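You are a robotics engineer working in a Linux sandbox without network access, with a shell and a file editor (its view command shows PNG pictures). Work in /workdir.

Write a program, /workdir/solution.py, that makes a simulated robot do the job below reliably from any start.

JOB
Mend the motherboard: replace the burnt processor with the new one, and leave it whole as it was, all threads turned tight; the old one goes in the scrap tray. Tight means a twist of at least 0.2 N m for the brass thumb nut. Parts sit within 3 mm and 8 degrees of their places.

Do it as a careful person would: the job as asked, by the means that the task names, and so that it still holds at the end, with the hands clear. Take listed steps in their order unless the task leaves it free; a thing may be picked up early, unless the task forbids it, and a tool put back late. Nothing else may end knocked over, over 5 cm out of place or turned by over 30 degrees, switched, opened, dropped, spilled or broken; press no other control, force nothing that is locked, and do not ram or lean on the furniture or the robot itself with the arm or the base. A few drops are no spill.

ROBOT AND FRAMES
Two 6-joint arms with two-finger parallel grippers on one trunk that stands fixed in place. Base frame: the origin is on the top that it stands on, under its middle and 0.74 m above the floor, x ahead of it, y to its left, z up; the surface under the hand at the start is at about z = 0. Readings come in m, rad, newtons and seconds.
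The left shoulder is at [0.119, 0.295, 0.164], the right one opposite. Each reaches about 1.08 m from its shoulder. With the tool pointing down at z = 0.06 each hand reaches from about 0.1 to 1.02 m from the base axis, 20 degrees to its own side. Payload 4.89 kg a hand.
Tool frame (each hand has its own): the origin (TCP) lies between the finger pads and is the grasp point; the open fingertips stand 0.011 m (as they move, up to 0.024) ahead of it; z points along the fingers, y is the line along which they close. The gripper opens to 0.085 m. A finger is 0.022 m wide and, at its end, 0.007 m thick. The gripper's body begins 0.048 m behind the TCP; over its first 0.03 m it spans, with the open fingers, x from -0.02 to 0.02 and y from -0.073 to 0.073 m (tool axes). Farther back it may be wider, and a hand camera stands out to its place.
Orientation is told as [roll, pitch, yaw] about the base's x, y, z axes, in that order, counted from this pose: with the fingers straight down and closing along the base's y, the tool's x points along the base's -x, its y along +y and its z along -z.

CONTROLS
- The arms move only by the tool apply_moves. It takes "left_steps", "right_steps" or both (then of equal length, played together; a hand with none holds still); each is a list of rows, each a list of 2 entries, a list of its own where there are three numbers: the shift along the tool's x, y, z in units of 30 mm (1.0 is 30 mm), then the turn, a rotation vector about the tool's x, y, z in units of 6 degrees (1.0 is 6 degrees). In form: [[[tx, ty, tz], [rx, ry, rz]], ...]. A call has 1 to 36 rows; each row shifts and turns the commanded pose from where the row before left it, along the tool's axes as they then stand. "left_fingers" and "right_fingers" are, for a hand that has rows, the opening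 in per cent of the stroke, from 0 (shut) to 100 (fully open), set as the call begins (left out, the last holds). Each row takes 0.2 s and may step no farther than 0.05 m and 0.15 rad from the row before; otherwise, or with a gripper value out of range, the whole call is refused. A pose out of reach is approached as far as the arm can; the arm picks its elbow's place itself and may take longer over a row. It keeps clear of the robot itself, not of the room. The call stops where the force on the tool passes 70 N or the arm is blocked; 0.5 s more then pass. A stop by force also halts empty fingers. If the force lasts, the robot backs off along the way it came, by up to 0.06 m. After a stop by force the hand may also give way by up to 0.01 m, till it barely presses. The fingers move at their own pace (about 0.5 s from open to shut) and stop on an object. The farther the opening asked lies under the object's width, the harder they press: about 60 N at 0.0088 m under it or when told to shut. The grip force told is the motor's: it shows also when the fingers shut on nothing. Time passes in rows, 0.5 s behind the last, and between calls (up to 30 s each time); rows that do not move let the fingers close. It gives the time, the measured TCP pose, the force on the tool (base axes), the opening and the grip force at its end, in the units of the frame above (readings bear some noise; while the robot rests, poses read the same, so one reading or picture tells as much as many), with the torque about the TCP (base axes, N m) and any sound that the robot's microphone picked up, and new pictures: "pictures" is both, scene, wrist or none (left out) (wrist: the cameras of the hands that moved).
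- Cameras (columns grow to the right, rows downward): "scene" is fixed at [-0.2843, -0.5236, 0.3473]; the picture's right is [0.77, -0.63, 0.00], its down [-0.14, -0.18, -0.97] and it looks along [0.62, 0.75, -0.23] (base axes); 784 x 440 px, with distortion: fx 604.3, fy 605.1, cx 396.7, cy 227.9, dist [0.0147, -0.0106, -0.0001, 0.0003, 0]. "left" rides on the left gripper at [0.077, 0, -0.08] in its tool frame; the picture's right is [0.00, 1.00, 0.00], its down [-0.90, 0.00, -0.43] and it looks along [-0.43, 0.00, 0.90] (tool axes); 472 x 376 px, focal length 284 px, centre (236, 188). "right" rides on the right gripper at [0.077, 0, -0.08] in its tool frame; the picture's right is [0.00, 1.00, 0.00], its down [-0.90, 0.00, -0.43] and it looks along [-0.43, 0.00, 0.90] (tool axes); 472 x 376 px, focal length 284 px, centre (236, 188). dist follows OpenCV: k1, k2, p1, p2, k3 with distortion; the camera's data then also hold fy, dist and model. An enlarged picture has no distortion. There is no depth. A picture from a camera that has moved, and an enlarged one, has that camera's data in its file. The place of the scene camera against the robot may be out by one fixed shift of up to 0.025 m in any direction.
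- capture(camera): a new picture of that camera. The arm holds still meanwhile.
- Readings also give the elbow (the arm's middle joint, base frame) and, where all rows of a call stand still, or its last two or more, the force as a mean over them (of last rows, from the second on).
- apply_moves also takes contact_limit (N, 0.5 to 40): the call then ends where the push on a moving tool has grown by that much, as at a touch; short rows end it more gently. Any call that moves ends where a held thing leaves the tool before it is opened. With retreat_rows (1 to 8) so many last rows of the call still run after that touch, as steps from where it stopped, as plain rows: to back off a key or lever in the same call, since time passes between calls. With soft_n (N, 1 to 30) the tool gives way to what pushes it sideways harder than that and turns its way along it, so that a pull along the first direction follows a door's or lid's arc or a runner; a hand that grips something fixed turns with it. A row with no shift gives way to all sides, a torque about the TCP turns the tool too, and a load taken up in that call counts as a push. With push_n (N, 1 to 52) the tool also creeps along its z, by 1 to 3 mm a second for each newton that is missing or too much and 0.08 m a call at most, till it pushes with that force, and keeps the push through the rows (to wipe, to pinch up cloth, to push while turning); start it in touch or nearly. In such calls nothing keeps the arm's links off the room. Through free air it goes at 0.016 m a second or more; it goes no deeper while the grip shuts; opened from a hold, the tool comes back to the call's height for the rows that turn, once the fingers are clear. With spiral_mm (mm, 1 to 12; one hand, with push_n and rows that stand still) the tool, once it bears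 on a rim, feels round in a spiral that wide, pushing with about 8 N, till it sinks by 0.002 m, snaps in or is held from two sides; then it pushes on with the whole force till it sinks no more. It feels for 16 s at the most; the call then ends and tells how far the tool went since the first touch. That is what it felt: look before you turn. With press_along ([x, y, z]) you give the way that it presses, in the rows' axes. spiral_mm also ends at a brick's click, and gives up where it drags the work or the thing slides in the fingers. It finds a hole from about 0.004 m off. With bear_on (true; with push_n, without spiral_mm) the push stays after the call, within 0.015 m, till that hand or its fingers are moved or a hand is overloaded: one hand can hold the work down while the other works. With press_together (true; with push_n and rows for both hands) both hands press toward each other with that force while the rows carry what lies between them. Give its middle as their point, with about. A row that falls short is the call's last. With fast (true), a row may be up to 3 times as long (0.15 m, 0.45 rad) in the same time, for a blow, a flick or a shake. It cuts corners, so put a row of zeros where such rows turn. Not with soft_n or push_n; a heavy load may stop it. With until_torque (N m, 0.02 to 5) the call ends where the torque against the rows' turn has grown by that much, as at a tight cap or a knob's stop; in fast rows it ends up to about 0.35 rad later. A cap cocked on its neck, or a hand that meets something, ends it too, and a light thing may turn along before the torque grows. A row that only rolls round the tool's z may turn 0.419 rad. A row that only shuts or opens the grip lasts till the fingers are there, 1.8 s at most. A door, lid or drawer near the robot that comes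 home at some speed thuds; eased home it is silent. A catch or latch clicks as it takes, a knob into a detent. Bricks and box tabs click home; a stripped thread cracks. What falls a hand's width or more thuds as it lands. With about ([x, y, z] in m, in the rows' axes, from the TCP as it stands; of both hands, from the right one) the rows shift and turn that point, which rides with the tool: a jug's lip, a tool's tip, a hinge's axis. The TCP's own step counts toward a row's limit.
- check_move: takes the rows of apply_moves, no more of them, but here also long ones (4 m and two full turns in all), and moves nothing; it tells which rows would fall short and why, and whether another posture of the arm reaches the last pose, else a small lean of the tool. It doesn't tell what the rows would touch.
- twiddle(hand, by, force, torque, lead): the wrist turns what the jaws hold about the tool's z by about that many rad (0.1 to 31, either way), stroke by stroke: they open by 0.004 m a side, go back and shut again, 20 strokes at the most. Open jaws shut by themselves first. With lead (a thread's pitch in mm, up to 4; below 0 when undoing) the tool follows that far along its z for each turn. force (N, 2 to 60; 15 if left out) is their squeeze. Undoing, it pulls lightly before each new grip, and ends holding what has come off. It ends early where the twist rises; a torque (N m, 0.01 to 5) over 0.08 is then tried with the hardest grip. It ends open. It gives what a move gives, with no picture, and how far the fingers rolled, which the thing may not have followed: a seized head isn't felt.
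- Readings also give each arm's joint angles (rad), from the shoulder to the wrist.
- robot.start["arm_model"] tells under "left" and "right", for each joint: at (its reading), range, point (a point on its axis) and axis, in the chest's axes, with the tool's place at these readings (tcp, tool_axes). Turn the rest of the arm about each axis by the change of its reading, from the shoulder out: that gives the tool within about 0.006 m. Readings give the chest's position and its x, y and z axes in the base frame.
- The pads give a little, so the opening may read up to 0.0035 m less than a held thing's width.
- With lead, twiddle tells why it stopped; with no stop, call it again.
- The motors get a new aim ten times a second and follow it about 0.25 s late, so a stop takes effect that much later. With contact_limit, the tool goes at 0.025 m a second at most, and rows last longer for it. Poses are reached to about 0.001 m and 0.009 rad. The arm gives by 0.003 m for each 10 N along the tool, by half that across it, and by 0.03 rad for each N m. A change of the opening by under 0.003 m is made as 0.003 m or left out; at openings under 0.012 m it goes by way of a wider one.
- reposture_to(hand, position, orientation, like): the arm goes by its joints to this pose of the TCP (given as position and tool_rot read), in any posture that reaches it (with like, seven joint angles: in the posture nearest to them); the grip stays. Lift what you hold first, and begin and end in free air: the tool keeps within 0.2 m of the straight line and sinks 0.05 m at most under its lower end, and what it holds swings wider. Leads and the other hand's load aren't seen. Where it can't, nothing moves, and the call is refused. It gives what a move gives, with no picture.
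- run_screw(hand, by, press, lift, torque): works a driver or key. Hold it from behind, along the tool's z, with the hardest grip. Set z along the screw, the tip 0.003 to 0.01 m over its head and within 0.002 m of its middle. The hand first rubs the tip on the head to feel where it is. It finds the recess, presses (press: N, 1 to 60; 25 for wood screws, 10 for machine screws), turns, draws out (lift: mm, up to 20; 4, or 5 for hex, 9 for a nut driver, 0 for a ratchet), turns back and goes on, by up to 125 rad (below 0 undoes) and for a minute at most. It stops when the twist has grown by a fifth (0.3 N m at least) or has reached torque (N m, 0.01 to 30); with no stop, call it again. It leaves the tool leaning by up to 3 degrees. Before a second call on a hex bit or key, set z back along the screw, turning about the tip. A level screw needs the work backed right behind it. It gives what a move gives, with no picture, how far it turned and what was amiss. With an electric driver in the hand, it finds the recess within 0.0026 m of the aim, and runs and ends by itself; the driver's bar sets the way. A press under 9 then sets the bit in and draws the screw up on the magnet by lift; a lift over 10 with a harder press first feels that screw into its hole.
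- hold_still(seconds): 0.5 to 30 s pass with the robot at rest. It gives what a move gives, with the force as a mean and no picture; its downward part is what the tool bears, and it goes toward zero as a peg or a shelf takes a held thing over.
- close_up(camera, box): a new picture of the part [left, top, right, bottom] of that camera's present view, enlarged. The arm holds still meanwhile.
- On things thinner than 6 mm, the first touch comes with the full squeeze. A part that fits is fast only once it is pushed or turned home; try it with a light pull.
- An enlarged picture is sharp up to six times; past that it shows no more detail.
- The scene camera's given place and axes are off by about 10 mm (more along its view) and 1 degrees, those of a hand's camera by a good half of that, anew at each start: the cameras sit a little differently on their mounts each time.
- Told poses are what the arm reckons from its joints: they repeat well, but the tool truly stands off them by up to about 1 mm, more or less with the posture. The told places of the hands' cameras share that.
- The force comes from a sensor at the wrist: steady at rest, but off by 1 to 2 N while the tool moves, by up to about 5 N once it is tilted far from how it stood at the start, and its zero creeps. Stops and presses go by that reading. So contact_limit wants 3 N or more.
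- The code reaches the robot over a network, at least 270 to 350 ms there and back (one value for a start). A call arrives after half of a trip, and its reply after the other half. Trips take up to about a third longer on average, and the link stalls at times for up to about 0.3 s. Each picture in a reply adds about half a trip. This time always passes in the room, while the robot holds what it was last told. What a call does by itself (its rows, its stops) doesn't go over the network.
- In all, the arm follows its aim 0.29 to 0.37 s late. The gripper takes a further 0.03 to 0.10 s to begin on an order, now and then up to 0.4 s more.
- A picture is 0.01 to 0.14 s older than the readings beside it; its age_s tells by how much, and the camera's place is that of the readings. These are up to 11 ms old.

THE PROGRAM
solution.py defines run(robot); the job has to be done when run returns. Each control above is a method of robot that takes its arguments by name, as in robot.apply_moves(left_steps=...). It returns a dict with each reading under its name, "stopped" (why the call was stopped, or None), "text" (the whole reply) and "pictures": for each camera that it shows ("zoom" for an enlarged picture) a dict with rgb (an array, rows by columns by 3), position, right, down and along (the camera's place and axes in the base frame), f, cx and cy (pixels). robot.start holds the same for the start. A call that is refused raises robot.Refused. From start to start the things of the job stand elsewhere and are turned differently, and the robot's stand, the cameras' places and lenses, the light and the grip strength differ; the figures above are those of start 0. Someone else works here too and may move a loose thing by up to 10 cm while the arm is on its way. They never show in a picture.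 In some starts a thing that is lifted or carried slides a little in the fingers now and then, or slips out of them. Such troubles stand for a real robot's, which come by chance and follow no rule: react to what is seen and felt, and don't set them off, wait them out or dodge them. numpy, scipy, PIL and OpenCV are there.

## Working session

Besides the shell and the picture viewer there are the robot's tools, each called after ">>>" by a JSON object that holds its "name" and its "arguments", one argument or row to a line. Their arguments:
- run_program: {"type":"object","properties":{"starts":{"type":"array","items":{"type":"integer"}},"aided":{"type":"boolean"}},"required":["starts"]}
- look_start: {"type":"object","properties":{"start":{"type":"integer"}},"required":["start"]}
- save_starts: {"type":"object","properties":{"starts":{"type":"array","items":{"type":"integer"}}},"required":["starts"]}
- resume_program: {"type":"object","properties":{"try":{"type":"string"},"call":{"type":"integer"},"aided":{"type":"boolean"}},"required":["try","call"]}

Start 0 reads:
clock: 0.0
left_position: [0.4426, 0.4511, 0.32]
left_tool_rot: [0.0, 0.0, 0.0]
left_wrist_force: [0.1, 0.2, 0.0]
left_moment: [-0.03, 0.0, 0.0]
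left_finger_gap: 0.0853
left_grasp_force: 0.1
left_joint angles: [-0.438, -0.318, 0.0, 1.902, 1.587, 1.571, -0.438]
left_elbow: [-0.057, 0.3581, 0.568]
right_position: [0.5584, -0.0552, 0.3433]
right_tool_rot: [-0.002, 0.0, 0.0]
right_wrist_force: [0.0, -0.1, 0.1]
right_moment: [0.03, -0.01, 0.01]
right_finger_gap: 0.0853
right_grasp_force: 0.1
right_joint angles: [0.414, 0.265, 0.0, 1.276, 1.541, 1.573, 0.414]
right_elbow: [0.159, -0.369, 0.5739]
chest position: [0.0001, -0.0, 0.1638]
chest axes: [[1.0, 0.0, 0.0], [0.0, 1.0, 0.0], [0.0, 0.0, 1.0]]
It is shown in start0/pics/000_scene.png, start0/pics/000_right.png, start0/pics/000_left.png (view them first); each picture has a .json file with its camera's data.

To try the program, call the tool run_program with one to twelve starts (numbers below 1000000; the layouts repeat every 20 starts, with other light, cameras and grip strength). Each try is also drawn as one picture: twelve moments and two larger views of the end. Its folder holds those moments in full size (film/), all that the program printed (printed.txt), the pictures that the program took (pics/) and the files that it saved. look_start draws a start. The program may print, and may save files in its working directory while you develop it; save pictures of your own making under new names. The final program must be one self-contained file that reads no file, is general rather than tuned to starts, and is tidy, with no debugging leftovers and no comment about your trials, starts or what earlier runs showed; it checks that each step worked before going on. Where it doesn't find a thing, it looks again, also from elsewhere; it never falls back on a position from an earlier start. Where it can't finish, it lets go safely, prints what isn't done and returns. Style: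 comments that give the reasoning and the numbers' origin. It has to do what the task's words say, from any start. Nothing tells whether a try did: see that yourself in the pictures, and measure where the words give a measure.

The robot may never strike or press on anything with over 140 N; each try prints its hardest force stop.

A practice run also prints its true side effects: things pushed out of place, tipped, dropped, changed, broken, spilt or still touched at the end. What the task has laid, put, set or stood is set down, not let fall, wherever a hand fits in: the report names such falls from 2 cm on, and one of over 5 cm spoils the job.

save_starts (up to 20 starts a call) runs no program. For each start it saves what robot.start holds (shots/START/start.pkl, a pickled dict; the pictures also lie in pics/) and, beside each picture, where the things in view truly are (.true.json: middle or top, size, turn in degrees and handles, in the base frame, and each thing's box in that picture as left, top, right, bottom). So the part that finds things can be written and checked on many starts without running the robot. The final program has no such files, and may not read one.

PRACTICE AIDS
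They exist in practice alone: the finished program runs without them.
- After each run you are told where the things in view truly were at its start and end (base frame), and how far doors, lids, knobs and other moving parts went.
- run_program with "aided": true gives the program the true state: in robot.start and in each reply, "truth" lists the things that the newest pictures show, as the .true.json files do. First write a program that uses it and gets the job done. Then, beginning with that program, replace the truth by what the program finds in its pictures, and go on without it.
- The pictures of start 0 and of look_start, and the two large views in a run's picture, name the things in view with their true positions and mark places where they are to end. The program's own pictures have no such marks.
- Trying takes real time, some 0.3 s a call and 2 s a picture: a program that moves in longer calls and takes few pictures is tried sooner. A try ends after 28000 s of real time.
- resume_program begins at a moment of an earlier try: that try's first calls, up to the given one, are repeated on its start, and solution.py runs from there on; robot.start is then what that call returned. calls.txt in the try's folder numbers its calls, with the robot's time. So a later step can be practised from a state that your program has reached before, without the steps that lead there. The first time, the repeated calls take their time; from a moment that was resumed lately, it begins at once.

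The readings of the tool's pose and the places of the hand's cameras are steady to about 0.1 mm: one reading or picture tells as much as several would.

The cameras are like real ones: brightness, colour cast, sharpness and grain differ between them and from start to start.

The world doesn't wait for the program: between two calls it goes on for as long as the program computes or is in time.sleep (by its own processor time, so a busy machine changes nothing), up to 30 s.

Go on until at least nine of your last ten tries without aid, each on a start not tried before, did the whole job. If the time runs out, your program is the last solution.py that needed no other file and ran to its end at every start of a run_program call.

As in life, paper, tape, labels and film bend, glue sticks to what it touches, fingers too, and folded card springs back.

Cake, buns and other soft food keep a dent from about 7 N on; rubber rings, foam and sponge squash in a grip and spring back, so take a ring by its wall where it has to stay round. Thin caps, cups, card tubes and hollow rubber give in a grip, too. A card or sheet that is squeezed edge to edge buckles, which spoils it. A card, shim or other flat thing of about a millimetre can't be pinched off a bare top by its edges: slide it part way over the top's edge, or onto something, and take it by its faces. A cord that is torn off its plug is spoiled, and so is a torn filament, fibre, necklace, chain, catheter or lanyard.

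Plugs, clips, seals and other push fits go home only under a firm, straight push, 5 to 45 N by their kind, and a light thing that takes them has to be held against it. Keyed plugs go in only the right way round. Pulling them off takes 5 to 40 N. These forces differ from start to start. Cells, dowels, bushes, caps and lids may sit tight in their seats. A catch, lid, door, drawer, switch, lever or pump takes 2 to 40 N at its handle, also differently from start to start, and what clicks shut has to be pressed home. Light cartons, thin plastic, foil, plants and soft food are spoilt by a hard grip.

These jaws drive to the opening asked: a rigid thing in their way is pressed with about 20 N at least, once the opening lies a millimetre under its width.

```bash
cd /workdir && ls -laR . | head -50 && cat start0/pics/*.json
```

```text
.:
total 16
drwxr-xr-x  4 agent agent 4096 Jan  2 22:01 .
drwxr-xr-x 22 root  root  4096 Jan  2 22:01 ..
drwxr-xr-x  2 agent agent 4096 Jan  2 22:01 pics
drwxr-xr-x  3 agent agent 4096 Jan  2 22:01 start0

./pics:
total 8
drwxr-xr-x 2 agent agent 4096 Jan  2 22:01 .
drwxr-xr-x 4 agent agent 4096 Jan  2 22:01 ..

./start0:
total 12
drwxr-xr-x 3 agent agent 4096 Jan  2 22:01 .
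drwxr-xr-x 4 agent agent 4096 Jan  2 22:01 ..
drwxr-xr-x 2 agent agent 4096 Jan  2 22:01 pics

./start0/pics:
total 800
drwxr-xr-x 2 agent agent   4096 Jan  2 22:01 .
drwxr-xr-x 3 agent agent   4096 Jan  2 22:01 ..
-rw-r--r-- 1 agent agent    193 Jan  1  1970 000_left.json
-rw-r--r-- 1 agent agent 242275 Jan  1  1970 000_left.png
-rw-r--r-- 1 agent agent    194 Jan  1  1970 000_right.json
-rw-r--r-- 1 agent agent 160955 Jan  1  1970 000_right.png
-rw-r--r-- 1 agent agent    278 Jan  1  1970 000_scene.json
-rw-r--r-- 1 agent agent 387366 Jan  1  1970 000_scene.png
{"position": [0.3665, 0.4505, 0.401], "right": [-0.0019, 1.0, 0.0002], "down": [0.9022, 0.0015, 0.4311], "along": [0.4311, 0.001, -0.9022], "f": 284.0, "cx": 236.0, "cy": 188.0, "age_s": 0.034}{"position": [0.4815, -0.055, 0.422], "right": [-0.001, 1.0, -0.0015], "down": [0.9027, 0.0016, 0.4301], "along": [0.4301, -0.001, -0.9027], "f": 284.0, "cx": 236.0, "cy": 188.0, "age_s": 0.046}{"position": [-0.2843, -0.5236, 0.3473], "right": [0.7739, -0.6334, 0.0], "down": [-0.1436, -0.1754, -0.974], "along": [0.6169, 0.7537, -0.2267], "f": 604.3, "cx": 396.7, "cy": 227.9, "fy": 605.1, "dist": [0.0147, -0.0106, -0.0001, 0.0003, 0], "model": "radial", "age_s": 0.046}
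```

View /workdir/start0/pics/000_scene.png

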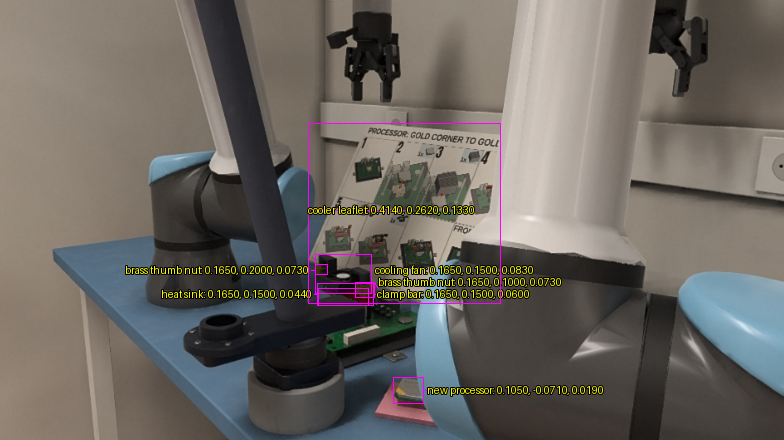

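View /workdir/start0/pics/000_right.png

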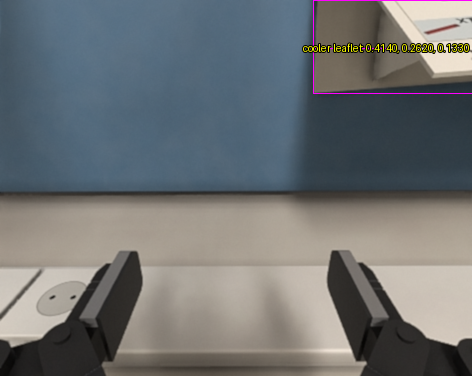

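View /workdir/start0/pics/000_left.png

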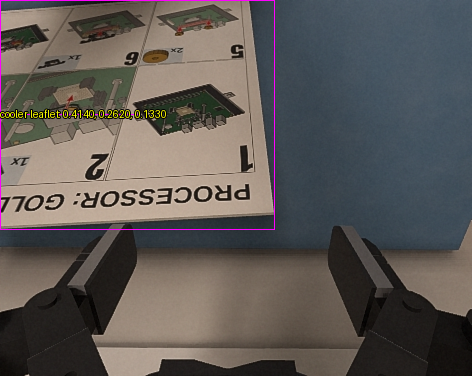

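>>> {"name": "save_starts", "arguments": {
  "starts": [0,1,2,3,4,5,6,7,8,9,10,11,12,13,14,15,16,17,18,19]
}}

```text
shots/0: start.pkl, pics/000_scene.true.json, pics/000_right.true.json, pics/000_left.true.json
shots/1: start.pkl, pics/000_scene.true.json, pics/000_right.true.json, pics/000_left.true.json
shots/2: start.pkl, pics/000_scene.true.json, pics/000_right.true.json, pics/000_left.true.json
shots/3: start.pkl, pics/000_scene.true.json, pics/000_right.true.json, pics/000_left.true.json
shots/4: start.pkl, pics/000_scene.true.json, pics/000_right.true.json, pics/000_left.true.json
shots/5: start.pkl, pics/000_scene.true.json, pics/000_right.true.json, pics/000_left.true.json
shots/6: start.pkl, pics/000_scene.true.json, pics/000_right.true.json, pics/000_left.true.json
shots/7: start.pkl, pics/000_scene.true.json, pics/000_right.true.json, pics/000_left.true.json
shots/8: start.pkl, pics/000_scene.true.json, pics/000_right.true.json, pics/000_left.true.json
shots/9: start.pkl, pics/000_scene.true.json, pics/000_right.true.json, pics/000_left.true.json
shots/10: start.pkl, pics/000_scene.true.json, pics/000_right.true.json, pics/000_left.true.json
shots/11: start.pkl, pics/000_scene.true.json, pics/000_right.true.json, pics/000_left.true.json
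shots/12: start.pkl, pics/000_scene.true.json, pics/000_right.true.json, pics/000_left.true.json
shots/13: start.pkl, pics/000_scene.true.json, pics/000_right.true.json, pics/000_left.true.json
shots/14: start.pkl, pics/000_scene.true.json, pics/000_right.true.json, pics/000_left.true.json
shots/15: start.pkl, pics/000_scene.true.json, pics/000_right.true.json, pics/000_left.true.json
shots/16: start.pkl, pics/000_scene.true.json, pics/000_right.true.json, pics/000_left.true.json
shots/17: start.pkl, pics/000_scene.true.json, pics/000_right.true.json, pics/000_left.true.json
shots/18: start.pkl, pics/000_scene.true.json, pics/000_right.true.json, pics/000_left.true.json
shots/19: start.pkl, pics/000_scene.true.json, pics/000_right.true.json, pics/000_left.true.json
```

>>> {"name": "look_start", "arguments": {
  "start": 1
}}

```text
clock: 0.0
left_position: [0.6025, 0.1989, 0.3298]
left_tool_rot: [0.0, 0.0, 0.0]
left_wrist_force: [0.0, 0.1, 0.0]
left_moment: [-0.02, 0.0, 0.0]
left_finger_gap: 0.0852
left_grasp_force: 0.1
left_joint angles: [0.155, 0.185, 0.0, 1.41, 1.595, 1.571, 0.155]
left_elbow: [0.1359, 0.4011, 0.5822]
right_position: [0.5385, -0.4107, 0.3615]
right_tool_rot: [0.0, -0.002, 0.0]
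right_wrist_force: [0.0, -0.6, -0.3]
right_moment: [0.08, 0.01, 0.0]
right_finger_gap: 0.0852
right_grasp_force: 0.1
right_joint angles: [-0.265, -0.077, 0.0, 1.607, 1.532, 1.571, -0.265]
right_elbow: [0.03, -0.405, 0.5881]
chest position: [-0.0001, -0.0001, 0.164]
chest axes: [[1.0, 0.0, 0.0], [0.0, 1.0, 0.0], [0.0, 0.0, 1.0]]
head pan, tilt: [-0.168, 1.061]
pictures: runs/002_start1/pics/000_scene.png, runs/002_start1/pics/000_right.png, runs/002_start1/pics/000_left.png
```

```bash
cd /workdir && cat shots/0/pics/000_scene.true.json; echo; python3 -c "
import pickle
s=pickle.load(open('shots/0/start.pkl','rb'))
for k,v in s.items():
    if k=='pictures':
        for c,p in v.items(): print(c,{a:(b if a!='rgb' else b.shape) for a,b in p.items()})
    else: print(k,repr(v))
"; nproc; free -g; python3 -V; pip list 2>/dev/null
```

```text
{"time_s": 0.0, "things": [{"name": "new processor", "centre": [0.105, -0.071, 0.019], "size": [0.04, 0.04, 0.006], "yaw": -55.0, "tilt": 0, "foot_top_z": [0.016, 0.022], "box": [393, 377, 423, 403]}, {"name": "heat sink", "centre": [0.165, 0.15, 0.044], "size": [0.05, 0.05, 0.026], "yaw": -90.0, "tilt": 0, "foot_top_z": [0.031, 0.057], "box": [318, 288, 368, 305]}, {"name": "clamp bar", "centre": [0.165, 0.15, 0.06], "size": [0.118, 0.014, 0.01], "yaw": -90.0, "tilt": 0, "foot_top_z": [0.055, 0.065], "box": [317, 283, 373, 305]}, {"name": "brass thumb nut", "centre": [0.165, 0.2, 0.073], "size": [0.026, 0.026, 0.015], "yaw": -90.0, "tilt": 0, "foot_top_z": [0.065, 0.08], "box": [315, 264, 327, 274]}, {"name": "brass thumb nut", "centre": [0.165, 0.1, 0.073], "size": [0.026, 0.026, 0.015], "yaw": -90.0, "tilt": 0, "foot_top_z": [0.065, 0.08], "box": [355, 282, 374, 297]}, {"name": "cooling fan", "centre": [0.165, 0.15, 0.083], "size":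 [0.114, 0.055, 0.03], "yaw": -90.0, "tilt": 0, "foot_top_z": [0.068, 0.098], "box": [315, 254, 371, 293]}, {"name": "cooler leaflet", "centre": [0.414, 0.262, 0.133], "size": [0.42, 0.193, 0.265], "yaw": -86.0, "tilt": 0, "foot_top_z": [0.0, 0.265], "box": [308, 123, 500, 303]}]}
stopped None
text 'clock: 0.0\nleft_position: [0.4426, 0.4511, 0.32]\nleft_tool_rot: [0.0, 0.0, 0.0]\nleft_wrist_force: [0.1, 0.2, 0.0]\nleft_moment: [-0.03, 0.0, 0.0]\nleft_finger_gap: 0.0853\nleft_grasp_force: 0.1\nleft_joint angles: [-0.438, -0.318, 0.0, 1.902, 1.587, 1.571, -0.438]\nleft_elbow: [-0.057, 0.3581, 0.568]\nright_position: [0.5584, -0.0552, 0.3433]\nright_tool_rot: [-0.002, 0.0, 0.0]\nright_wrist_force: [0.0, -0.1, 0.1]\nright_moment: [0.03, -0.01, 0.01]\nright_finger_gap: 0.0853\nright_grasp_force: 0.1\nright_joint angles: [0.414, 0.265, 0.0, 1.276, 1.541, 1.573, 0.414]\nright_elbow: [0.159, -0.369, 0.5739]\nchest position: [0.0001, -0.0, 0.1638]\nchest axes: [[1.0, 0.0, 0.0], [0.0, 1.0, 0.0], [0.0, 0.0, 1.0]]'
clock 0.0
left_position [0.4426, 0.4511, 0.32]
left_tool_rot [0.0, 0.0, 0.0]
left_wrist_force [0.1, 0.2, 0.0]
left_moment [-0.03, 0.0, 0.0]
left_finger_gap 0.0853
left_grasp_force 0.1
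left_joint angles [-0.438, -0.318, 0.0, 1.902, 1.587, 1.571, -0.438]
left_elbow [-0.057, 0.3581, 0.568]
right_position [0.5584, -0.0552, 0.3433]
right_tool_rot [-0.002, 0.0, 0.0]
right_wrist_force [0.0, -0.1, 0.1]
right_moment [0.03, -0.01, 0.01]
right_finger_gap 0.0853
right_grasp_force 0.1
right_joint angles [0.414, 0.265, 0.0, 1.276, 1.541, 1.573, 0.414]
right_elbow [0.159, -0.369, 0.5739]
chest position [0.0001, -0.0, 0.1638]
chest axes [[1.0, 0.0, 0.0], [0.0, 1.0, 0.0], [0.0, 0.0, 1.0]]
scene {'position': array([-0.2843, -0.5236,  0.3473]), 'right': array([ 0.7739, -0.6334,  0.    ]), 'down': array([-0.1436, -0.1754, -0.974 ]), 'along': array([ 0.6169,  0.7537, -0.2267]), 'f': 604.3, 'cx': 396.7, 'cy': 227.9, 'fy': 605.1, 'dist': array([ 0.0147, -0.0106, -0.0001,  0.0003,  0.    ]), 'model': 'radial', 'age_s': 0.046, 'rgb': (440, 784, 3)}
right {'position': array([ 0.4815, -0.055 ,  0.422 ]), 'right': array([-0.001 ,  1.    , -0.0015]), 'down': array([0.9027, 0.0016, 0.4301]), 'along': array([ 0.4301, -0.001 , -0.9027]), 'f': 284.0, 'cx': 236.0, 'cy': 188.0, 'age_s': 0.046, 'rgb': (376, 472, 3)}
left {'position': array([0.3665, 0.4505, 0.401 ]), 'right': array([-1.9e-03,  1.0e+00,  2.0e-04]), 'down': array([0.9022, 0.0015, 0.4311]), 'along': array([ 0.4311,  0.001 , -0.9022]), 'f': 284.0, 'cx': 236.0, 'cy': 188.0, 'age_s': 0.034, 'rgb': (376, 472, 3)}
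arm_model {'left': {'at': [-0.4379, -0.31678, 0.00017, 1.90258, 1.58616, 1.57045, -0.43738], 'range': [[-2.96706, 2.96706], [-1.65806, 1.95477], [0.0, 0.0], [0.03491, 2.86234], [-1.15192, 4.76475], [-2.96706, 2.96706], [-3.05433, 3.05433]], 'point': [[0.06, 0.42, 0.0], [0.1185, 0.295, 0.0], [0.1185, 0.295, 0.0], [-0.0569, 0.3575, 0.4039], [0.298, 0.5237, 0.398], [0.3519, 0.4087, 0.398], [0.4425, 0.4511, 0.2981]], 'axis': [[0.0, 0.0, -1.0], [-0.424, 0.9057, 0.0], [0.0, 0.0, 0.0], [-0.424, 0.9057, 0.0], [0.424, -0.9057, 0.0], [0.9057, 0.424, 0.0004], [-0.0006, 0.0002, 1.0]], 'slides': [False, False, False, False, False, False, False], 'tcp': [0.4426, 0.451, 0.156], 'tool_axes': [[-1.0, -0.0004, -0.0006], [-0.0004, 1.0, -0.0002], [0.0006, -0.0002, -1.0]]}, 'right': {'at': [0.41382, 0.26529, 0.0, 1.27653, 1.54095, 1.57254, 0.41417], 'range': [[-2.96706, 2.96706], [-1.65806, 1.95477], [0.0, 0.0], [0.03491, 2.86234], [-1.15192, 4.76475], [-2.96706, 2.96706], [-3.05433, 3.05433]], 'point': [[0.06, -0.42, 0.0], [0.0045, -0.2936, 0.0], [0.0045, -0.2936, 0.0], [0.1592, -0.3688, 0.4102], [0.518, -0.2112, 0.4215], [0.4669, -0.095, 0.4215], [0.5585, -0.0549, 0.3214]], 'axis': [[0.0, 0.0, 1.0], [-0.4021, 0.9156, 0.0], [0.0, 0.0, 0.0], [-0.4021, 0.9156, 0.0], [0.4021, -0.9156, 0.0], [-0.9156, -0.4021, 0.0009], [-0.0001, -0.0019, -1.0]], 'slides': [False, False, False, False, False, False, False], 'tcp': [0.5585, -0.0552, 0.1794], 'tool_axes': [[-1.0, 0.0004, 0.0001], [0.0004, 1.0, -0.0019], [-0.0001, -0.0019, -1.0]]}}
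2
               total        used        free      shared  buff/cache   available
Mem:               3           0           3           0           0           3
Swap:              0           0           0
Python 3.13.15
```

View /workdir/runs/002_start1/pics/000_scene.png

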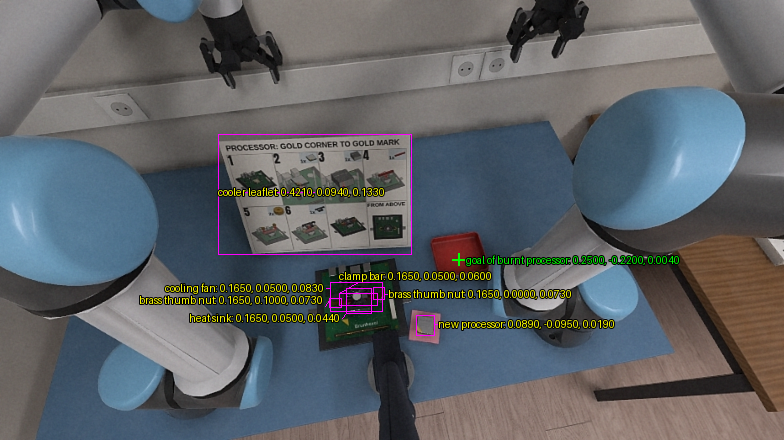

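```bash
cd /workdir && cat > survey.py <<'E'
import pickle,json,numpy as np,cv2
np.set_printoptions(precision=3,suppress=True)
ims=[]
for i in range(20):
    s=pickle.load(open(f'shots/{i}/start.pkl','rb'))
    p=s['pictures']['scene']
    print('==',i,'L',s['left_position'],'R',s['right_position'],'cam',p['position'],p['along'],p['f'],p['rgb'].shape,p.get('model'),s.get('head pan, tilt'), s['chest position'])
    print('   base', s['arm_model']['left']['point'][0], s['arm_model']['right']['point'][0], [ (c,s['pictures'][c]['f'],s['pictures'][c]['rgb'].shape) for c in ('left','right')])
    seen={}
    for c in ('scene','left','right'):
        for t in json.load(open(f'shots/{i}/pics/000_{c}.true.json'))['things']:
            seen[(t['name'],tuple(t['centre']))]=t
    for t in seen.values(): print('    ',t['name'],t['centre'],t['size'],t['yaw'],{k:v for k,v in t.items() if k not in('name','centre','size','yaw','box','tilt')})
    im=cv2.resize(p['rgb'],(784,440)); cv2.putText(im,str(i),(10,40),0,1.2,(255,255,0),2)
    ims.append(im)
for k in range(0,20,6):
    g=ims[k:k+6]
    while len(g)<6:g.append(np.zeros_like(ims[0]))
    cv2.imwrite(f'pics/sheet{k//6}.png',np.vstack([np.hstack(g[j:j+2]) for j in (0,2,4)])[...,::-1])
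E
python3 survey.py
```

```text
== 0 L [0.4426, 0.4511, 0.32] R [0.5584, -0.0552, 0.3433] cam [-0.284 -0.524  0.347] [ 0.617  0.754 -0.227] 604.3 (440, 784, 3) radial None [0.0001, -0.0, 0.1638]
   base [0.06, 0.42, 0.0] [0.06, -0.42, 0.0] [('left', 284.0, (376, 472, 3)), ('right', 284.0, (376, 472, 3))]
     new processor [0.105, -0.071, 0.019] [0.04, 0.04, 0.006] -55.0 {'foot_top_z': [0.016, 0.022]}
     heat sink [0.165, 0.15, 0.044] [0.05, 0.05, 0.026] -90.0 {'foot_top_z': [0.031, 0.057]}
     clamp bar [0.165, 0.15, 0.06] [0.118, 0.014, 0.01] -90.0 {'foot_top_z': [0.055, 0.065]}
     brass thumb nut [0.165, 0.2, 0.073] [0.026, 0.026, 0.015] -90.0 {'foot_top_z': [0.065, 0.08]}
     brass thumb nut [0.165, 0.1, 0.073] [0.026, 0.026, 0.015] -90.0 {'foot_top_z': [0.065, 0.08]}
     cooling fan [0.165, 0.15, 0.083] [0.114, 0.055, 0.03] -90.0 {'foot_top_z': [0.068, 0.098]}
     cooler leaflet [0.414, 0.262, 0.133] [0.42, 0.193, 0.265] -86.0 {'foot_top_z': [0.0, 0.265]}
== 1 L [0.6025, 0.1989, 0.3298] R [0.5385, -0.4107, 0.3615] cam [-0.076 -0.014  0.812] [ 0.48  -0.081 -0.873] 333.3 (440, 784, 3) radial [-0.168, 1.061] [-0.0001, -0.0001, 0.164]
   base [0.06, 0.42, 0.0] [0.06, -0.42, 0.0] [('left', 284.0, (376, 472, 3)), ('right', 284.0, (376, 472, 3))]Traceback (most recent call last):
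  File "/workdir/survey.py", line 12, in <module>
    seen[(t['name'],tuple(t['centre']))]=t
                          ~^^^^^^^^^^
KeyError: 'centre'
```

```bash
cd /workdir && cat shots/1/pics/000_scene.true.json; echo; sed -i "s/tuple(t\['centre'\])/str(t.get('centre'))/; s/print('    ',t\['name'\].*/print('    ',{k:v for k,v in t.items() if k not in ('box','tilt','foot_top_z')}.values())/" survey.py && python3 survey.py | sed 's/dict_values//'
```

```text
{"time_s": 0.0, "things": [{"name": "new processor", "centre": [0.089, -0.095, 0.019], "size": [0.04, 0.04, 0.006], "yaw": -108.0, "tilt": 0, "foot_top_z": [0.016, 0.022], "box": [416, 315, 434, 335]}, {"name": "heat sink", "centre": [0.165, 0.05, 0.044], "size": [0.05, 0.05, 0.026], "yaw": -90.0, "tilt": 0, "foot_top_z": [0.031, 0.057], "box": [346, 288, 371, 313]}, {"name": "clamp bar", "centre": [0.165, 0.05, 0.06], "size": [0.118, 0.014, 0.01], "yaw": -90.0, "tilt": 0, "foot_top_z": [0.055, 0.065], "box": [339, 293, 377, 305]}, {"name": "brass thumb nut", "centre": [0.165, 0.1, 0.073], "size": [0.026, 0.026, 0.015], "yaw": -90.0, "tilt": 0, "foot_top_z": [0.065, 0.08], "box": [329, 298, 341, 307]}, {"name": "brass thumb nut", "centre": [0.165, 0.0, 0.073], "size": [0.026, 0.026, 0.015], "yaw": -90.0, "tilt": 0, "foot_top_z": [0.065, 0.08], "box": [373, 287, 384, 299]}, {"name": "cooling fan", "centre": [0.165, 0.05, 0.083], "size": [0.114, 0.055, 0.03], "yaw": -90.0, "tilt": 0, "foot_top_z": [0.068, 0.098], "box": [330, 282, 382, 311]}, {"name": "scrap tray inside", "top": [0.25, -0.22, 0.004], "size": [0.124, 0.104], "yaw": -90.0}, {"name": "cooler leaflet", "centre": [0.421, 0.094, 0.133], "size": [0.42, 0.193, 0.265], "yaw": -97.0, "tilt": 0, "foot_top_z": [0.0, 0.265], "box": [218, 134, 411, 254]}]}
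== 0 L [0.4426, 0.4511, 0.32] R [0.5584, -0.0552, 0.3433] cam [-0.284 -0.524  0.347] [ 0.617  0.754 -0.227] 604.3 (440, 784, 3) radial None [0.0001, -0.0, 0.1638]
   base [0.06, 0.42, 0.0] [0.06, -0.42, 0.0] [('left', 284.0, (376, 472, 3)), ('right', 284.0, (376, 472, 3))]
     (['new processor', [0.105, -0.071, 0.019], [0.04, 0.04, 0.006], -55.0])
     (['heat sink', [0.165, 0.15, 0.044], [0.05, 0.05, 0.026], -90.0])
     (['clamp bar', [0.165, 0.15, 0.06], [0.118, 0.014, 0.01], -90.0])
     (['brass thumb nut', [0.165, 0.2, 0.073], [0.026, 0.026, 0.015], -90.0])
     (['brass thumb nut', [0.165, 0.1, 0.073], [0.026, 0.026, 0.015], -90.0])
     (['cooling fan', [0.165, 0.15, 0.083], [0.114, 0.055, 0.03], -90.0])
     (['cooler leaflet', [0.414, 0.262, 0.133], [0.42, 0.193, 0.265], -86.0])
== 1 L [0.6025, 0.1989, 0.3298] R [0.5385, -0.4107, 0.3615] cam [-0.076 -0.014  0.812] [ 0.48  -0.081 -0.873] 333.3 (440, 784, 3) radial [-0.168, 1.061] [-0.0001, -0.0001, 0.164]
   base [0.06, 0.42, 0.0] [0.06, -0.42, 0.0] [('left', 284.0, (376, 472, 3)), ('right', 284.0, (376, 472, 3))]
     (['new processor', [0.089, -0.095, 0.019], [0.04, 0.04, 0.006], -108.0])
     (['heat sink', [0.165, 0.05, 0.044], [0.05, 0.05, 0.026], -90.0])
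     (['clamp bar', [0.165, 0.05, 0.06], [0.118, 0.014, 0.01], -90.0])
     (['brass thumb nut', [0.165, 0.1, 0.073], [0.026, 0.026, 0.015], -90.0])
     (['brass thumb nut', [0.165, 0.0, 0.073], [0.026, 0.026, 0.015], -90.0])
     (['cooling fan', [0.165, 0.05, 0.083], [0.114, 0.055, 0.03], -90.0])
     (['scrap tray inside', [0.25, -0.22, 0.004], [0.124, 0.104], -90.0])
     (['cooler leaflet', [0.421, 0.094, 0.133], [0.42, 0.193, 0.265], -97.0])
== 2 L [0.5597, -0.0384, 0.3287] R [0.3494, -0.5386, 0.2961] cam [0.219 0.638 0.365] [ 0.1   -0.965 -0.244] 604.3 (440, 784, 3) radial None [-0.0, 0.0, 0.164]
   base [0.06, 0.42, 0.0] [0.06, -0.42, 0.0] [('left', 284.0, (376, 472, 3)), ('right', 284.0, (376, 472, 3))]
     (['new processor', [0.029, -0.203, 0.019], [0.04, 0.04, 0.006], -59.0])
     (['heat sink', [0.165, -0.05, 0.044], [0.05, 0.05, 0.026], -90.0])
     (['clamp bar', [0.165, -0.05, 0.06], [0.118, 0.014, 0.01], -90.0])
     (['brass thumb nut', [0.165, 0.0, 0.073], [0.026, 0.026, 0.015], -90.0])
     (['brass thumb nut', [0.165, -0.1, 0.073], [0.026, 0.026, 0.015], -90.0])
     (['cooling fan', [0.165, -0.05, 0.083], [0.114, 0.055, 0.03], -90.0])
     (['burnt processor', [0.165, -0.05, 0.029], [0.04, 0.04, 0.006], -90.0])
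     (['scrap tray inside', [0.238, -0.237, 0.004], [0.124, 0.104], 80.0])
     (['cooler leaflet', [0.497, -0.058, 0.133], [0.42, 0.193, 0.265], -110.0])
     (['scrap tray', [0.238, -0.237, 0.013], [0.13, 0.11, 0.026], 80.0])
== 3 L [0.5482, 0.1163, 0.2808] R [0.5343, -0.3228, 0.2904] cam [-0.031  0.142  0.992] [ 0.28  -0.277 -0.919] 434.1 (440, 784, 3) radial None [0.0001, -0.0001, 0.164]
   base [0.06, 0.42, 0.0] [0.06, -0.42, 0.0] [('left', 284.0, (376, 472, 3)), ('right', 284.0, (376, 472, 3))]
     (['new processor', [0.068, -0.111, 0.019], [0.04, 0.04, 0.006], -93.0])
     (['heat sink', [0.165, 0.05, 0.044], [0.05, 0.05, 0.026], -90.0])
     (['clamp bar', [0.165, 0.05, 0.06], [0.118, 0.014, 0.01], -90.0])
     (['brass thumb nut', [0.165, 0.1, 0.073], [0.026, 0.026, 0.015], -90.0])
     (['brass thumb nut', [0.165, 0.0, 0.073], [0.026, 0.026, 0.015], -90.0])
     (['cooling fan', [0.165, 0.05, 0.083], [0.114, 0.055, 0.03], -90.0])
     (['scrap tray inside', [0.25, -0.22, 0.004], [0.124, 0.104], -90.0])
     (['cooler leaflet', [0.506, -0.055, 0.133], [0.42, 0.193, 0.265], -100.0])
     (['scrap tray', [0.25, -0.22, 0.013], [0.13, 0.11, 0.026], -90.0])
== 4 L [0.634, 0.0929, 0.2924] R [0.5876, -0.3626, 0.32] cam [-0.095 -0.003  0.797] [ 0.315 -0.012 -0.949] 303.4 (440, 784, 3) radial [-0.038, 1.25] [-0.0001, 0.0, 0.164]
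   base [0.06, 0.42, 0.0] [0.06, -0.42, 0.0] [('left', 284.0, (376, 472, 3)), ('right', 284.0, (376, 472, 3))]
     (['new processor', [0.063, -0.121, 0.019], [0.04, 0.04, 0.006], -81.0])
     (['heat sink', [0.165, 0.05, 0.044], [0.05, 0.05, 0.026], -90.0])
     (['clamp bar', [0.165, 0.05, 0.06], [0.118, 0.014, 0.01], -90.0])
     (['brass thumb nut', [0.165, 0.1, 0.073], [0.026, 0.026, 0.015], -90.0])
     (['brass thumb nut', [0.165, 0.0, 0.073], [0.026, 0.026, 0.015], -90.0])
     (['cooling fan', [0.165, 0.05, 0.083], [0.114, 0.055, 0.03], -90.0])
     (['scrap tray inside', [0.25, -0.22, 0.004], [0.124, 0.104], -90.0])
     (['cooler leaflet', [0.454, 0.13, 0.133], [0.42, 0.193, 0.265], -86.0])
== 5 L [0.5609, -0.0115, 0.3381] R [0.473, -0.5681, 0.3641] cam [0.077 0.622 0.441] [ 0.138 -0.933 -0.332] 586.7 (440, 784, 3) radial None [-0.0, 0.0002, 0.164]
   base [0.06, 0.42, 0.0] [0.06, -0.42, 0.0] [('left', 284.0, (376, 472, 3)), ('right', 284.0, (376, 472, 3))]
     (['heat sink', [0.165, -0.05, 0.044], [0.05, 0.05, 0.026], -90.0])
     (['clamp bar', [0.165, -0.05, 0.06], [0.118, 0.014, 0.01], -90.0])
     (['brass thumb nut', [0.165, 0.0, 0.073], [0.026, 0.026, 0.015], -90.0])
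     (['brass thumb nut', [0.165, -0.1, 0.073], [0.026, 0.026, 0.015], -90.0])
     (['cooling fan', [0.165, -0.05, 0.083], [0.114, 0.055, 0.03], -90.0])
     (['burnt processor', [0.165, -0.05, 0.029], [0.04, 0.04, 0.006], -90.0])
     (['scrap tray inside', [0.25, -0.32, 0.004], [0.124, 0.104], -90.0])
     (['cooler leaflet', [0.468, -0.057, 0.133], [0.42, 0.193, 0.265], -96.0])
== 6 L [0.4728, 0.0467, 0.387] R [0.4866, -0.368, 0.3864] cam [-0.096  0.013  1.049] [ 0.418 -0.133 -0.898] 525.1 (440, 784, 3) radial None [-0.0, 0.0, 0.1641]
   base [0.06, 0.42, 0.0] [0.06, -0.42, 0.0] [('left', 284.0, (376, 472, 3)), ('right', 284.0, (376, 472, 3))]
     (['new processor', [0.045, -0.144, 0.019], [0.04, 0.04, 0.006], -64.0])
     (['heat sink', [0.165, 0.05, 0.044], [0.05, 0.05, 0.026], -90.0])
     (['clamp bar', [0.165, 0.05, 0.06], [0.118, 0.014, 0.01], -90.0])
     (['brass thumb nut', [0.165, 0.1, 0.073], [0.026, 0.026, 0.015], -90.0])
     (['brass thumb nut', [0.165, 0.0, 0.073], [0.026, 0.026, 0.015], -90.0])
     (['cooling fan', [0.165, 0.05, 0.083], [0.114, 0.055, 0.03], -90.0])
     (['scrap tray inside', [0.25, -0.22, 0.004], [0.124, 0.104], -90.0])
     (['cooler leaflet', [0.423, -0.035, 0.133], [0.42, 0.193, 0.265], -90.0])
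== 7 L [0.468, -0.0818, 0.374] R [0.4271, -0.6, 0.3687] cam [-0.126 -0.223  1.114] [ 0.279 -0.03  -0.96 ] 420.5 (440, 784, 3) radial None [0.0, -0.0, 0.1641]
   base [0.06, 0.42, 0.0] [0.06, -0.42, 0.0] [('left', 284.0, (376, 472, 3)), ('right', 284.0, (376, 472, 3))]
     (['new processor', [0.008, -0.202, 0.019], [0.04, 0.04, 0.006], -125.0])
     (['heat sink', [0.165, -0.05, 0.044], [0.05, 0.05, 0.026], -90.0])
     (['clamp bar', [0.165, -0.05, 0.06], [0.118, 0.014, 0.01], -90.0])
     (['brass thumb nut', [0.165, 0.0, 0.073], [0.026, 0.026, 0.015], -90.0])
     (['brass thumb nut', [0.165, -0.1, 0.073], [0.026, 0.026, 0.015], -90.0])
     (['cooling fan', [0.165, -0.05, 0.083], [0.114, 0.055, 0.03], -90.0])
     (['cooler leaflet', [0.405, 0.067, 0.133], [0.42, 0.193, 0.265], -82.0])
== 8 L [0.558, 0.061, 0.3303] R [0.4854, -0.2816, 0.335] cam [-0.262  0.336  0.816] [ 0.415 -0.592 -0.691] 604.3 (440, 784, 3) radial None [0.0001, -0.0002, 0.1641]
   base [0.06, 0.42, 0.0] [0.06, -0.42, 0.0] [('left', 284.0, (376, 472, 3)), ('right', 284.0, (376, 472, 3))]
     (['new processor', [0.008, -0.132, 0.019], [0.04, 0.04, 0.006], -67.0])
     (['heat sink', [0.165, 0.05, 0.044], [0.05, 0.05, 0.026], -90.0])
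     (['clamp bar', [0.165, 0.05, 0.06], [0.118, 0.014, 0.01], -90.0])
     (['brass thumb nut', [0.165, 0.1, 0.073], [0.026, 0.026, 0.015], -90.0])
     (['brass thumb nut', [0.165, 0.0, 0.073], [0.026, 0.026, 0.015], -90.0])
     (['cooling fan', [0.165, 0.05, 0.083], [0.114, 0.055, 0.03], -90.0])
     (['scrap tray inside', [0.25, -0.22, 0.004], [0.124, 0.104], -90.0])
     (['cooler leaflet', [0.499, -0.038, 0.133], [0.42, 0.193, 0.265], -76.0])
     (['scrap tray', [0.25, -0.22, 0.013], [0.13, 0.11, 0.026], -90.0])
== 9 L [0.5824, 0.4837, 0.3275] R [0.5584, 0.0504, 0.3069] cam [-0.285 -0.251  0.839] [ 0.565  0.463 -0.683] 532.3 (440, 784, 3) radial None [0.0001, -0.0001, 0.1639]
   base [0.06, 0.42, 0.0] [0.06, -0.42, 0.0] [('left', 284.0, (376, 472, 3)), ('right', 284.0, (376, 472, 3))]
     (['new processor', [0.12, -0.001, 0.019], [0.04, 0.04, 0.006], -72.0])
     (['heat sink', [0.165, 0.15, 0.044], [0.05, 0.05, 0.026], -90.0])
     (['clamp bar', [0.165, 0.15, 0.06], [0.118, 0.014, 0.01], -90.0])
     (['brass thumb nut', [0.165, 0.2, 0.073], [0.026, 0.026, 0.015], -90.0])
     (['brass thumb nut', [0.165, 0.1, 0.073], [0.026, 0.026, 0.015], -90.0])
     (['cooling fan', [0.165, 0.15, 0.083], [0.114, 0.055, 0.03], -90.0])
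     (['scrap tray inside', [0.25, -0.12, 0.004], [0.124, 0.104], -90.0])
     (['cooler leaflet', [0.486, 0.268, 0.133], [0.42, 0.193, 0.265], -99.0])
== 10 L [0.4645, 0.0956, 0.353] R [0.48, -0.3926, 0.3531] cam [-0.145 -0.1    1.067] [ 0.331  0.003 -0.944] 444.5 (440, 784, 3) radial None [0.0, 0.0, 0.1639]
   base [0.06, 0.42, 0.0] [0.06, -0.42, 0.0] [('left', 284.0, (376, 472, 3)), ('right', 284.0, (376, 472, 3))]
     (['new processor', [0.06, -0.121, 0.019], [0.04, 0.04, 0.006], -57.0])
     (['heat sink', [0.165, 0.05, 0.044], [0.05, 0.05, 0.026], -90.0])
     (['clamp bar', [0.165, 0.05, 0.06], [0.118, 0.014, 0.01], -90.0])
     (['brass thumb nut', [0.165, 0.1, 0.073], [0.026, 0.026, 0.015], -90.0])
     (['brass thumb nut', [0.165, 0.0, 0.073], [0.026, 0.026, 0.015], -90.0])
     (['cooling fan', [0.165, 0.05, 0.083], [0.114, 0.055, 0.03], -90.0])
     (['scrap tray inside', [0.25, -0.22, 0.004], [0.124, 0.104], -90.0])
     (['cooler leaflet', [0.387, 0.16, 0.133], [0.42, 0.193, 0.265], -88.0])
== 11 L [0.5592, 0.048, 0.3357] R [0.6159, -0.3631, 0.3497] cam [-0.088 -0.011  0.802] [ 0.376 -0.055 -0.925] 369.1 (440, 784, 3) radial [-0.145, 1.18] [0.0001, -0.0001, 0.1639]
   base [0.06, 0.42, 0.0] [0.06, -0.42, 0.0] [('left', 284.0, (376, 472, 3)), ('right', 284.0, (376, 472, 3))]
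     (['new processor', [0.044, -0.143, 0.019], [0.04, 0.04, 0.006], -61.0])
     (['heat sink', [0.165, 0.05, 0.044], [0.05, 0.05, 0.026], -90.0])
     (['clamp bar', [0.165, 0.05, 0.06], [0.118, 0.014, 0.01], -90.0])
     (['brass thumb nut', [0.165, 0.1, 0.073], [0.026, 0.026, 0.015], -90.0])
     (['brass thumb nut', [0.165, 0.0, 0.073], [0.026, 0.026, 0.015], -90.0])
     (['cooling fan', [0.165, 0.05, 0.083], [0.114, 0.055, 0.03], -90.0])
     (['scrap tray inside', [0.25, -0.22, 0.004], [0.124, 0.104], -90.0])
     (['cooler leaflet', [0.51, -0.023, 0.133], [0.42, 0.193, 0.265], -107.0])
== 12 L [0.5428, 0.1399, 0.3103] R [0.617, -0.3318, 0.2781] cam [-0.272 -0.619  0.703] [ 0.567  0.584 -0.581] 604.3 (440, 784, 3) radial None [0.0001, 0.0001, 0.1639]
   base [0.06, 0.42, 0.0] [0.06, -0.42, 0.0] [('left', 284.0, (376, 472, 3)), ('right', 284.0, (376, 472, 3))]
     (['new processor', [0.066, -0.118, 0.019], [0.04, 0.04, 0.006], -99.0])
     (['heat sink', [0.165, 0.05, 0.044], [0.05, 0.05, 0.026], -90.0])
     (['clamp bar', [0.165, 0.05, 0.06], [0.118, 0.014, 0.01], -90.0])
     (['brass thumb nut', [0.165, 0.1, 0.073], [0.026, 0.026, 0.015], -90.0])
     (['brass thumb nut', [0.165, 0.0, 0.073], [0.026, 0.026, 0.015], -90.0])
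     (['cooling fan', [0.165, 0.05, 0.083], [0.114, 0.055, 0.03], -90.0])
     (['cooler leaflet', [0.398, 0.162, 0.133], [0.42, 0.193, 0.265], -97.0])
== 13 L [0.4649, 0.0943, 0.3709] R [0.6085, -0.3894, 0.3691] cam [-0.033  0.05   1.074] [ 0.337 -0.193 -0.922] 393.9 (440, 784, 3) radial None [-0.0002, 0.0001, 0.1641]
   base [0.06, 0.42, 0.0] [0.06, -0.42, 0.0] [('left', 284.0, (376, 472, 3)), ('right', 284.0, (376, 472, 3))]
     (['new processor', [0.075, -0.166, 0.019], [0.04, 0.04, 0.006], -72.0])
     (['heat sink', [0.165, 0.05, 0.044], [0.05, 0.05, 0.026], -90.0])
     (['clamp bar', [0.165, 0.05, 0.06], [0.118, 0.014, 0.01], -90.0])
     (['brass thumb nut', [0.165, 0.1, 0.073], [0.026, 0.026, 0.015], -90.0])
     (['brass thumb nut', [0.165, 0.0, 0.073], [0.026, 0.026, 0.015], -90.0])
     (['cooling fan', [0.165, 0.05, 0.083], [0.114, 0.055, 0.03], -90.0])
     (['scrap tray inside', [0.25, -0.22, 0.004], [0.124, 0.104], -90.0])
     (['cooler leaflet', [0.51, 0.042, 0.133], [0.42, 0.193, 0.265], -85.0])
== 14 L [0.6382, 0.0922, 0.2898] R [0.5673, -0.4196, 0.3535] cam [-0.311  0.206  0.863] [ 0.576 -0.394 -0.716] 489.0 (440, 784, 3) radial None [-0.0, -0.0002, 0.1641]
   base [0.06, 0.42, 0.0] [0.06, -0.42, 0.0] [('left', 284.0, (376, 472, 3)), ('right', 284.0, (376, 472, 3))]
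     (['new processor', [0.035, -0.174, 0.019], [0.04, 0.04, 0.006], -67.0])
     (['heat sink', [0.165, 0.05, 0.044], [0.05, 0.05, 0.026], -90.0])
     (['clamp bar', [0.165, 0.05, 0.06], [0.118, 0.014, 0.01], -90.0])
     (['brass thumb nut', [0.165, 0.1, 0.073], [0.026, 0.026, 0.015], -90.0])
     (['brass thumb nut', [0.165, 0.0, 0.073], [0.026, 0.026, 0.015], -90.0])
     (['cooling fan', [0.165, 0.05, 0.083], [0.114, 0.055, 0.03], -90.0])
     (['scrap tray inside', [0.25, -0.22, 0.004], [0.124, 0.104], -90.0])
     (['cooler leaflet', [0.484, 0.078, 0.133], [0.42, 0.193, 0.265], -78.0])
== 15 L [0.6268, 0.4985, 0.2801] R [0.4742, -0.0128, 0.3862] cam [-0.229 -0.105  0.941] [ 0.457  0.241 -0.856] 534.9 (440, 784, 3) radial None [0.0001, 0.0001, 0.164]
   base [0.06, 0.42, 0.0] [0.06, -0.42, 0.0] [('left', 284.0, (376, 472, 3)), ('right', 284.0, (376, 472, 3))]
     (['new processor', [0.119, -0.067, 0.019], [0.04, 0.04, 0.006], -64.0])
     (['heat sink', [0.165, 0.15, 0.044], [0.05, 0.05, 0.026], -90.0])
     (['clamp bar', [0.165, 0.15, 0.06], [0.118, 0.014, 0.01], -90.0])
     (['brass thumb nut', [0.165, 0.2, 0.073], [0.026, 0.026, 0.015], -90.0])
     (['brass thumb nut', [0.165, 0.1, 0.073], [0.026, 0.026, 0.015], -90.0])
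     (['cooling fan', [0.165, 0.15, 0.083], [0.114, 0.055, 0.03], -90.0])
     (['scrap tray inside', [0.25, -0.12, 0.004], [0.124, 0.104], -90.0])
     (['cooler leaflet', [0.497, 0.076, 0.133], [0.42, 0.193, 0.265], -106.0])
== 16 L [0.5034, 0.2484, 0.3704] R [0.5811, -0.1502, 0.3032] cam [-0.066  0.171  0.995] [ 0.338 -0.203 -0.919] 433.8 (440, 784, 3) radial None [-0.0002, -0.0, 0.1642]
   base [0.06, 0.42, 0.0] [0.06, -0.42, 0.0] [('left', 284.0, (376, 472, 3)), ('right', 284.0, (376, 472, 3))]
     (['new processor', [0.04, -0.11, 0.019], [0.04, 0.04, 0.006], -118.0])
     (['heat sink', [0.165, 0.1, 0.044], [0.05, 0.05, 0.026], -90.0])
     (['clamp bar', [0.165, 0.1, 0.06], [0.118, 0.014, 0.01], -90.0])
     (['brass thumb nut', [0.165, 0.15, 0.073], [0.026, 0.026, 0.015], -90.0])
     (['brass thumb nut', [0.165, 0.05, 0.073], [0.026, 0.026, 0.015], -90.0])
     (['cooling fan', [0.165, 0.1, 0.083], [0.114, 0.055, 0.03], -90.0])
     (['scrap tray inside', [0.25, -0.17, 0.004], [0.124, 0.104], -90.0])
     (['cooler leaflet', [0.488, 0.101, 0.133], [0.42, 0.193, 0.265], -102.0])
     (['scrap tray', [0.25, -0.17, 0.013], [0.13, 0.11, 0.026], -90.0])
== 17 L [0.4559, 0.5617, 0.3688] R [0.388, 0.0165, 0.3742] cam [-0.177  0.156  1.054] [ 0.388  0.04  -0.921] 463.3 (440, 784, 3) radial None [0.0002, -0.0002, 0.164]
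   base [0.06, 0.42, 0.0] [0.06, -0.42, 0.0] [('left', 284.0, (376, 472, 3)), ('right', 284.0, (376, 472, 3))]
     (['new processor', [0.104, 0.0, 0.019], [0.04, 0.04, 0.006], -71.0])
     (['heat sink', [0.165, 0.15, 0.044], [0.05, 0.05, 0.026], -90.0])
     (['clamp bar', [0.165, 0.15, 0.06], [0.118, 0.014, 0.01], -90.0])
     (['brass thumb nut', [0.165, 0.2, 0.073], [0.026, 0.026, 0.015], -90.0])
     (['brass thumb nut', [0.165, 0.1, 0.073], [0.026, 0.026, 0.015], -90.0])
     (['cooling fan', [0.165, 0.15, 0.083], [0.114, 0.055, 0.03], -90.0])
     (['scrap tray inside', [0.25, -0.12, 0.004], [0.124, 0.104], -90.0])
     (['cooler leaflet', [0.496, 0.034, 0.133], [0.42, 0.193, 0.265], -95.0])
     (['scrap tray', [0.25, -0.12, 0.013], [0.13, 0.11, 0.026], -90.0])
== 18 L [0.5586, -0.0557, 0.3158] R [0.4047, -0.6261, 0.3835] cam [-0.361  0.226  0.687] [ 0.618 -0.489 -0.617] 604.3 (440, 784, 3) radial None [0.0001, 0.0002, 0.1641]
   base [0.06, 0.42, 0.0] [0.06, -0.42, 0.0] [('left', 284.0, (376, 472, 3)), ('right', 284.0, (376, 472, 3))]
     (['new processor', [0.042, -0.178, 0.019], [0.04, 0.04, 0.006], -125.0])
     (['heat sink', [0.165, -0.05, 0.044], [0.05, 0.05, 0.026], -90.0])
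     (['clamp bar', [0.165, -0.05, 0.06], [0.118, 0.014, 0.01], -90.0])
     (['brass thumb nut', [0.165, 0.0, 0.073], [0.026, 0.026, 0.015], -90.0])
     (['brass thumb nut', [0.165, -0.1, 0.073], [0.026, 0.026, 0.015], -90.0])
     (['cooling fan', [0.165, -0.05, 0.083], [0.114, 0.055, 0.03], -90.0])
     (['scrap tray inside', [0.25, -0.32, 0.004], [0.124, 0.104], -90.0])
     (['cooler leaflet', [0.452, -0.032, 0.133], [0.42, 0.193, 0.265], -81.0])
== 19 L [0.558, 0.0491, 0.3105] R [0.5541, -0.4429, 0.3098] cam [-0.096 -0.028  1.061] [ 0.329 -0.057 -0.943] 408.9 (440, 784, 3) radial None [-0.0, -0.0001, 0.1641]
   base [0.06, 0.42, 0.0] [0.06, -0.42, 0.0] [('left', 284.0, (376, 472, 3)), ('right', 284.0, (376, 472, 3))]
     (['new processor', [0.046, -0.147, 0.019], [0.04, 0.04, 0.006], -115.0])
     (['heat sink', [0.165, 0.05, 0.044], [0.05, 0.05, 0.026], -90.0])
     (['clamp bar', [0.165, 0.05, 0.06], [0.118, 0.014, 0.01], -90.0])
     (['brass thumb nut', [0.165, 0.1, 0.073], [0.026, 0.026, 0.015], -90.0])
     (['brass thumb nut', [0.165, 0.0, 0.073], [0.026, 0.026, 0.015], -90.0])
     (['cooling fan', [0.165, 0.05, 0.083], [0.114, 0.055, 0.03], -90.0])
     (['scrap tray inside', [0.25, -0.22, 0.004], [0.124, 0.104], -90.0])
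     (['cooler leaflet', [0.499, 0.067, 0.133], [0.42, 0.193, 0.265], -77.0])
```

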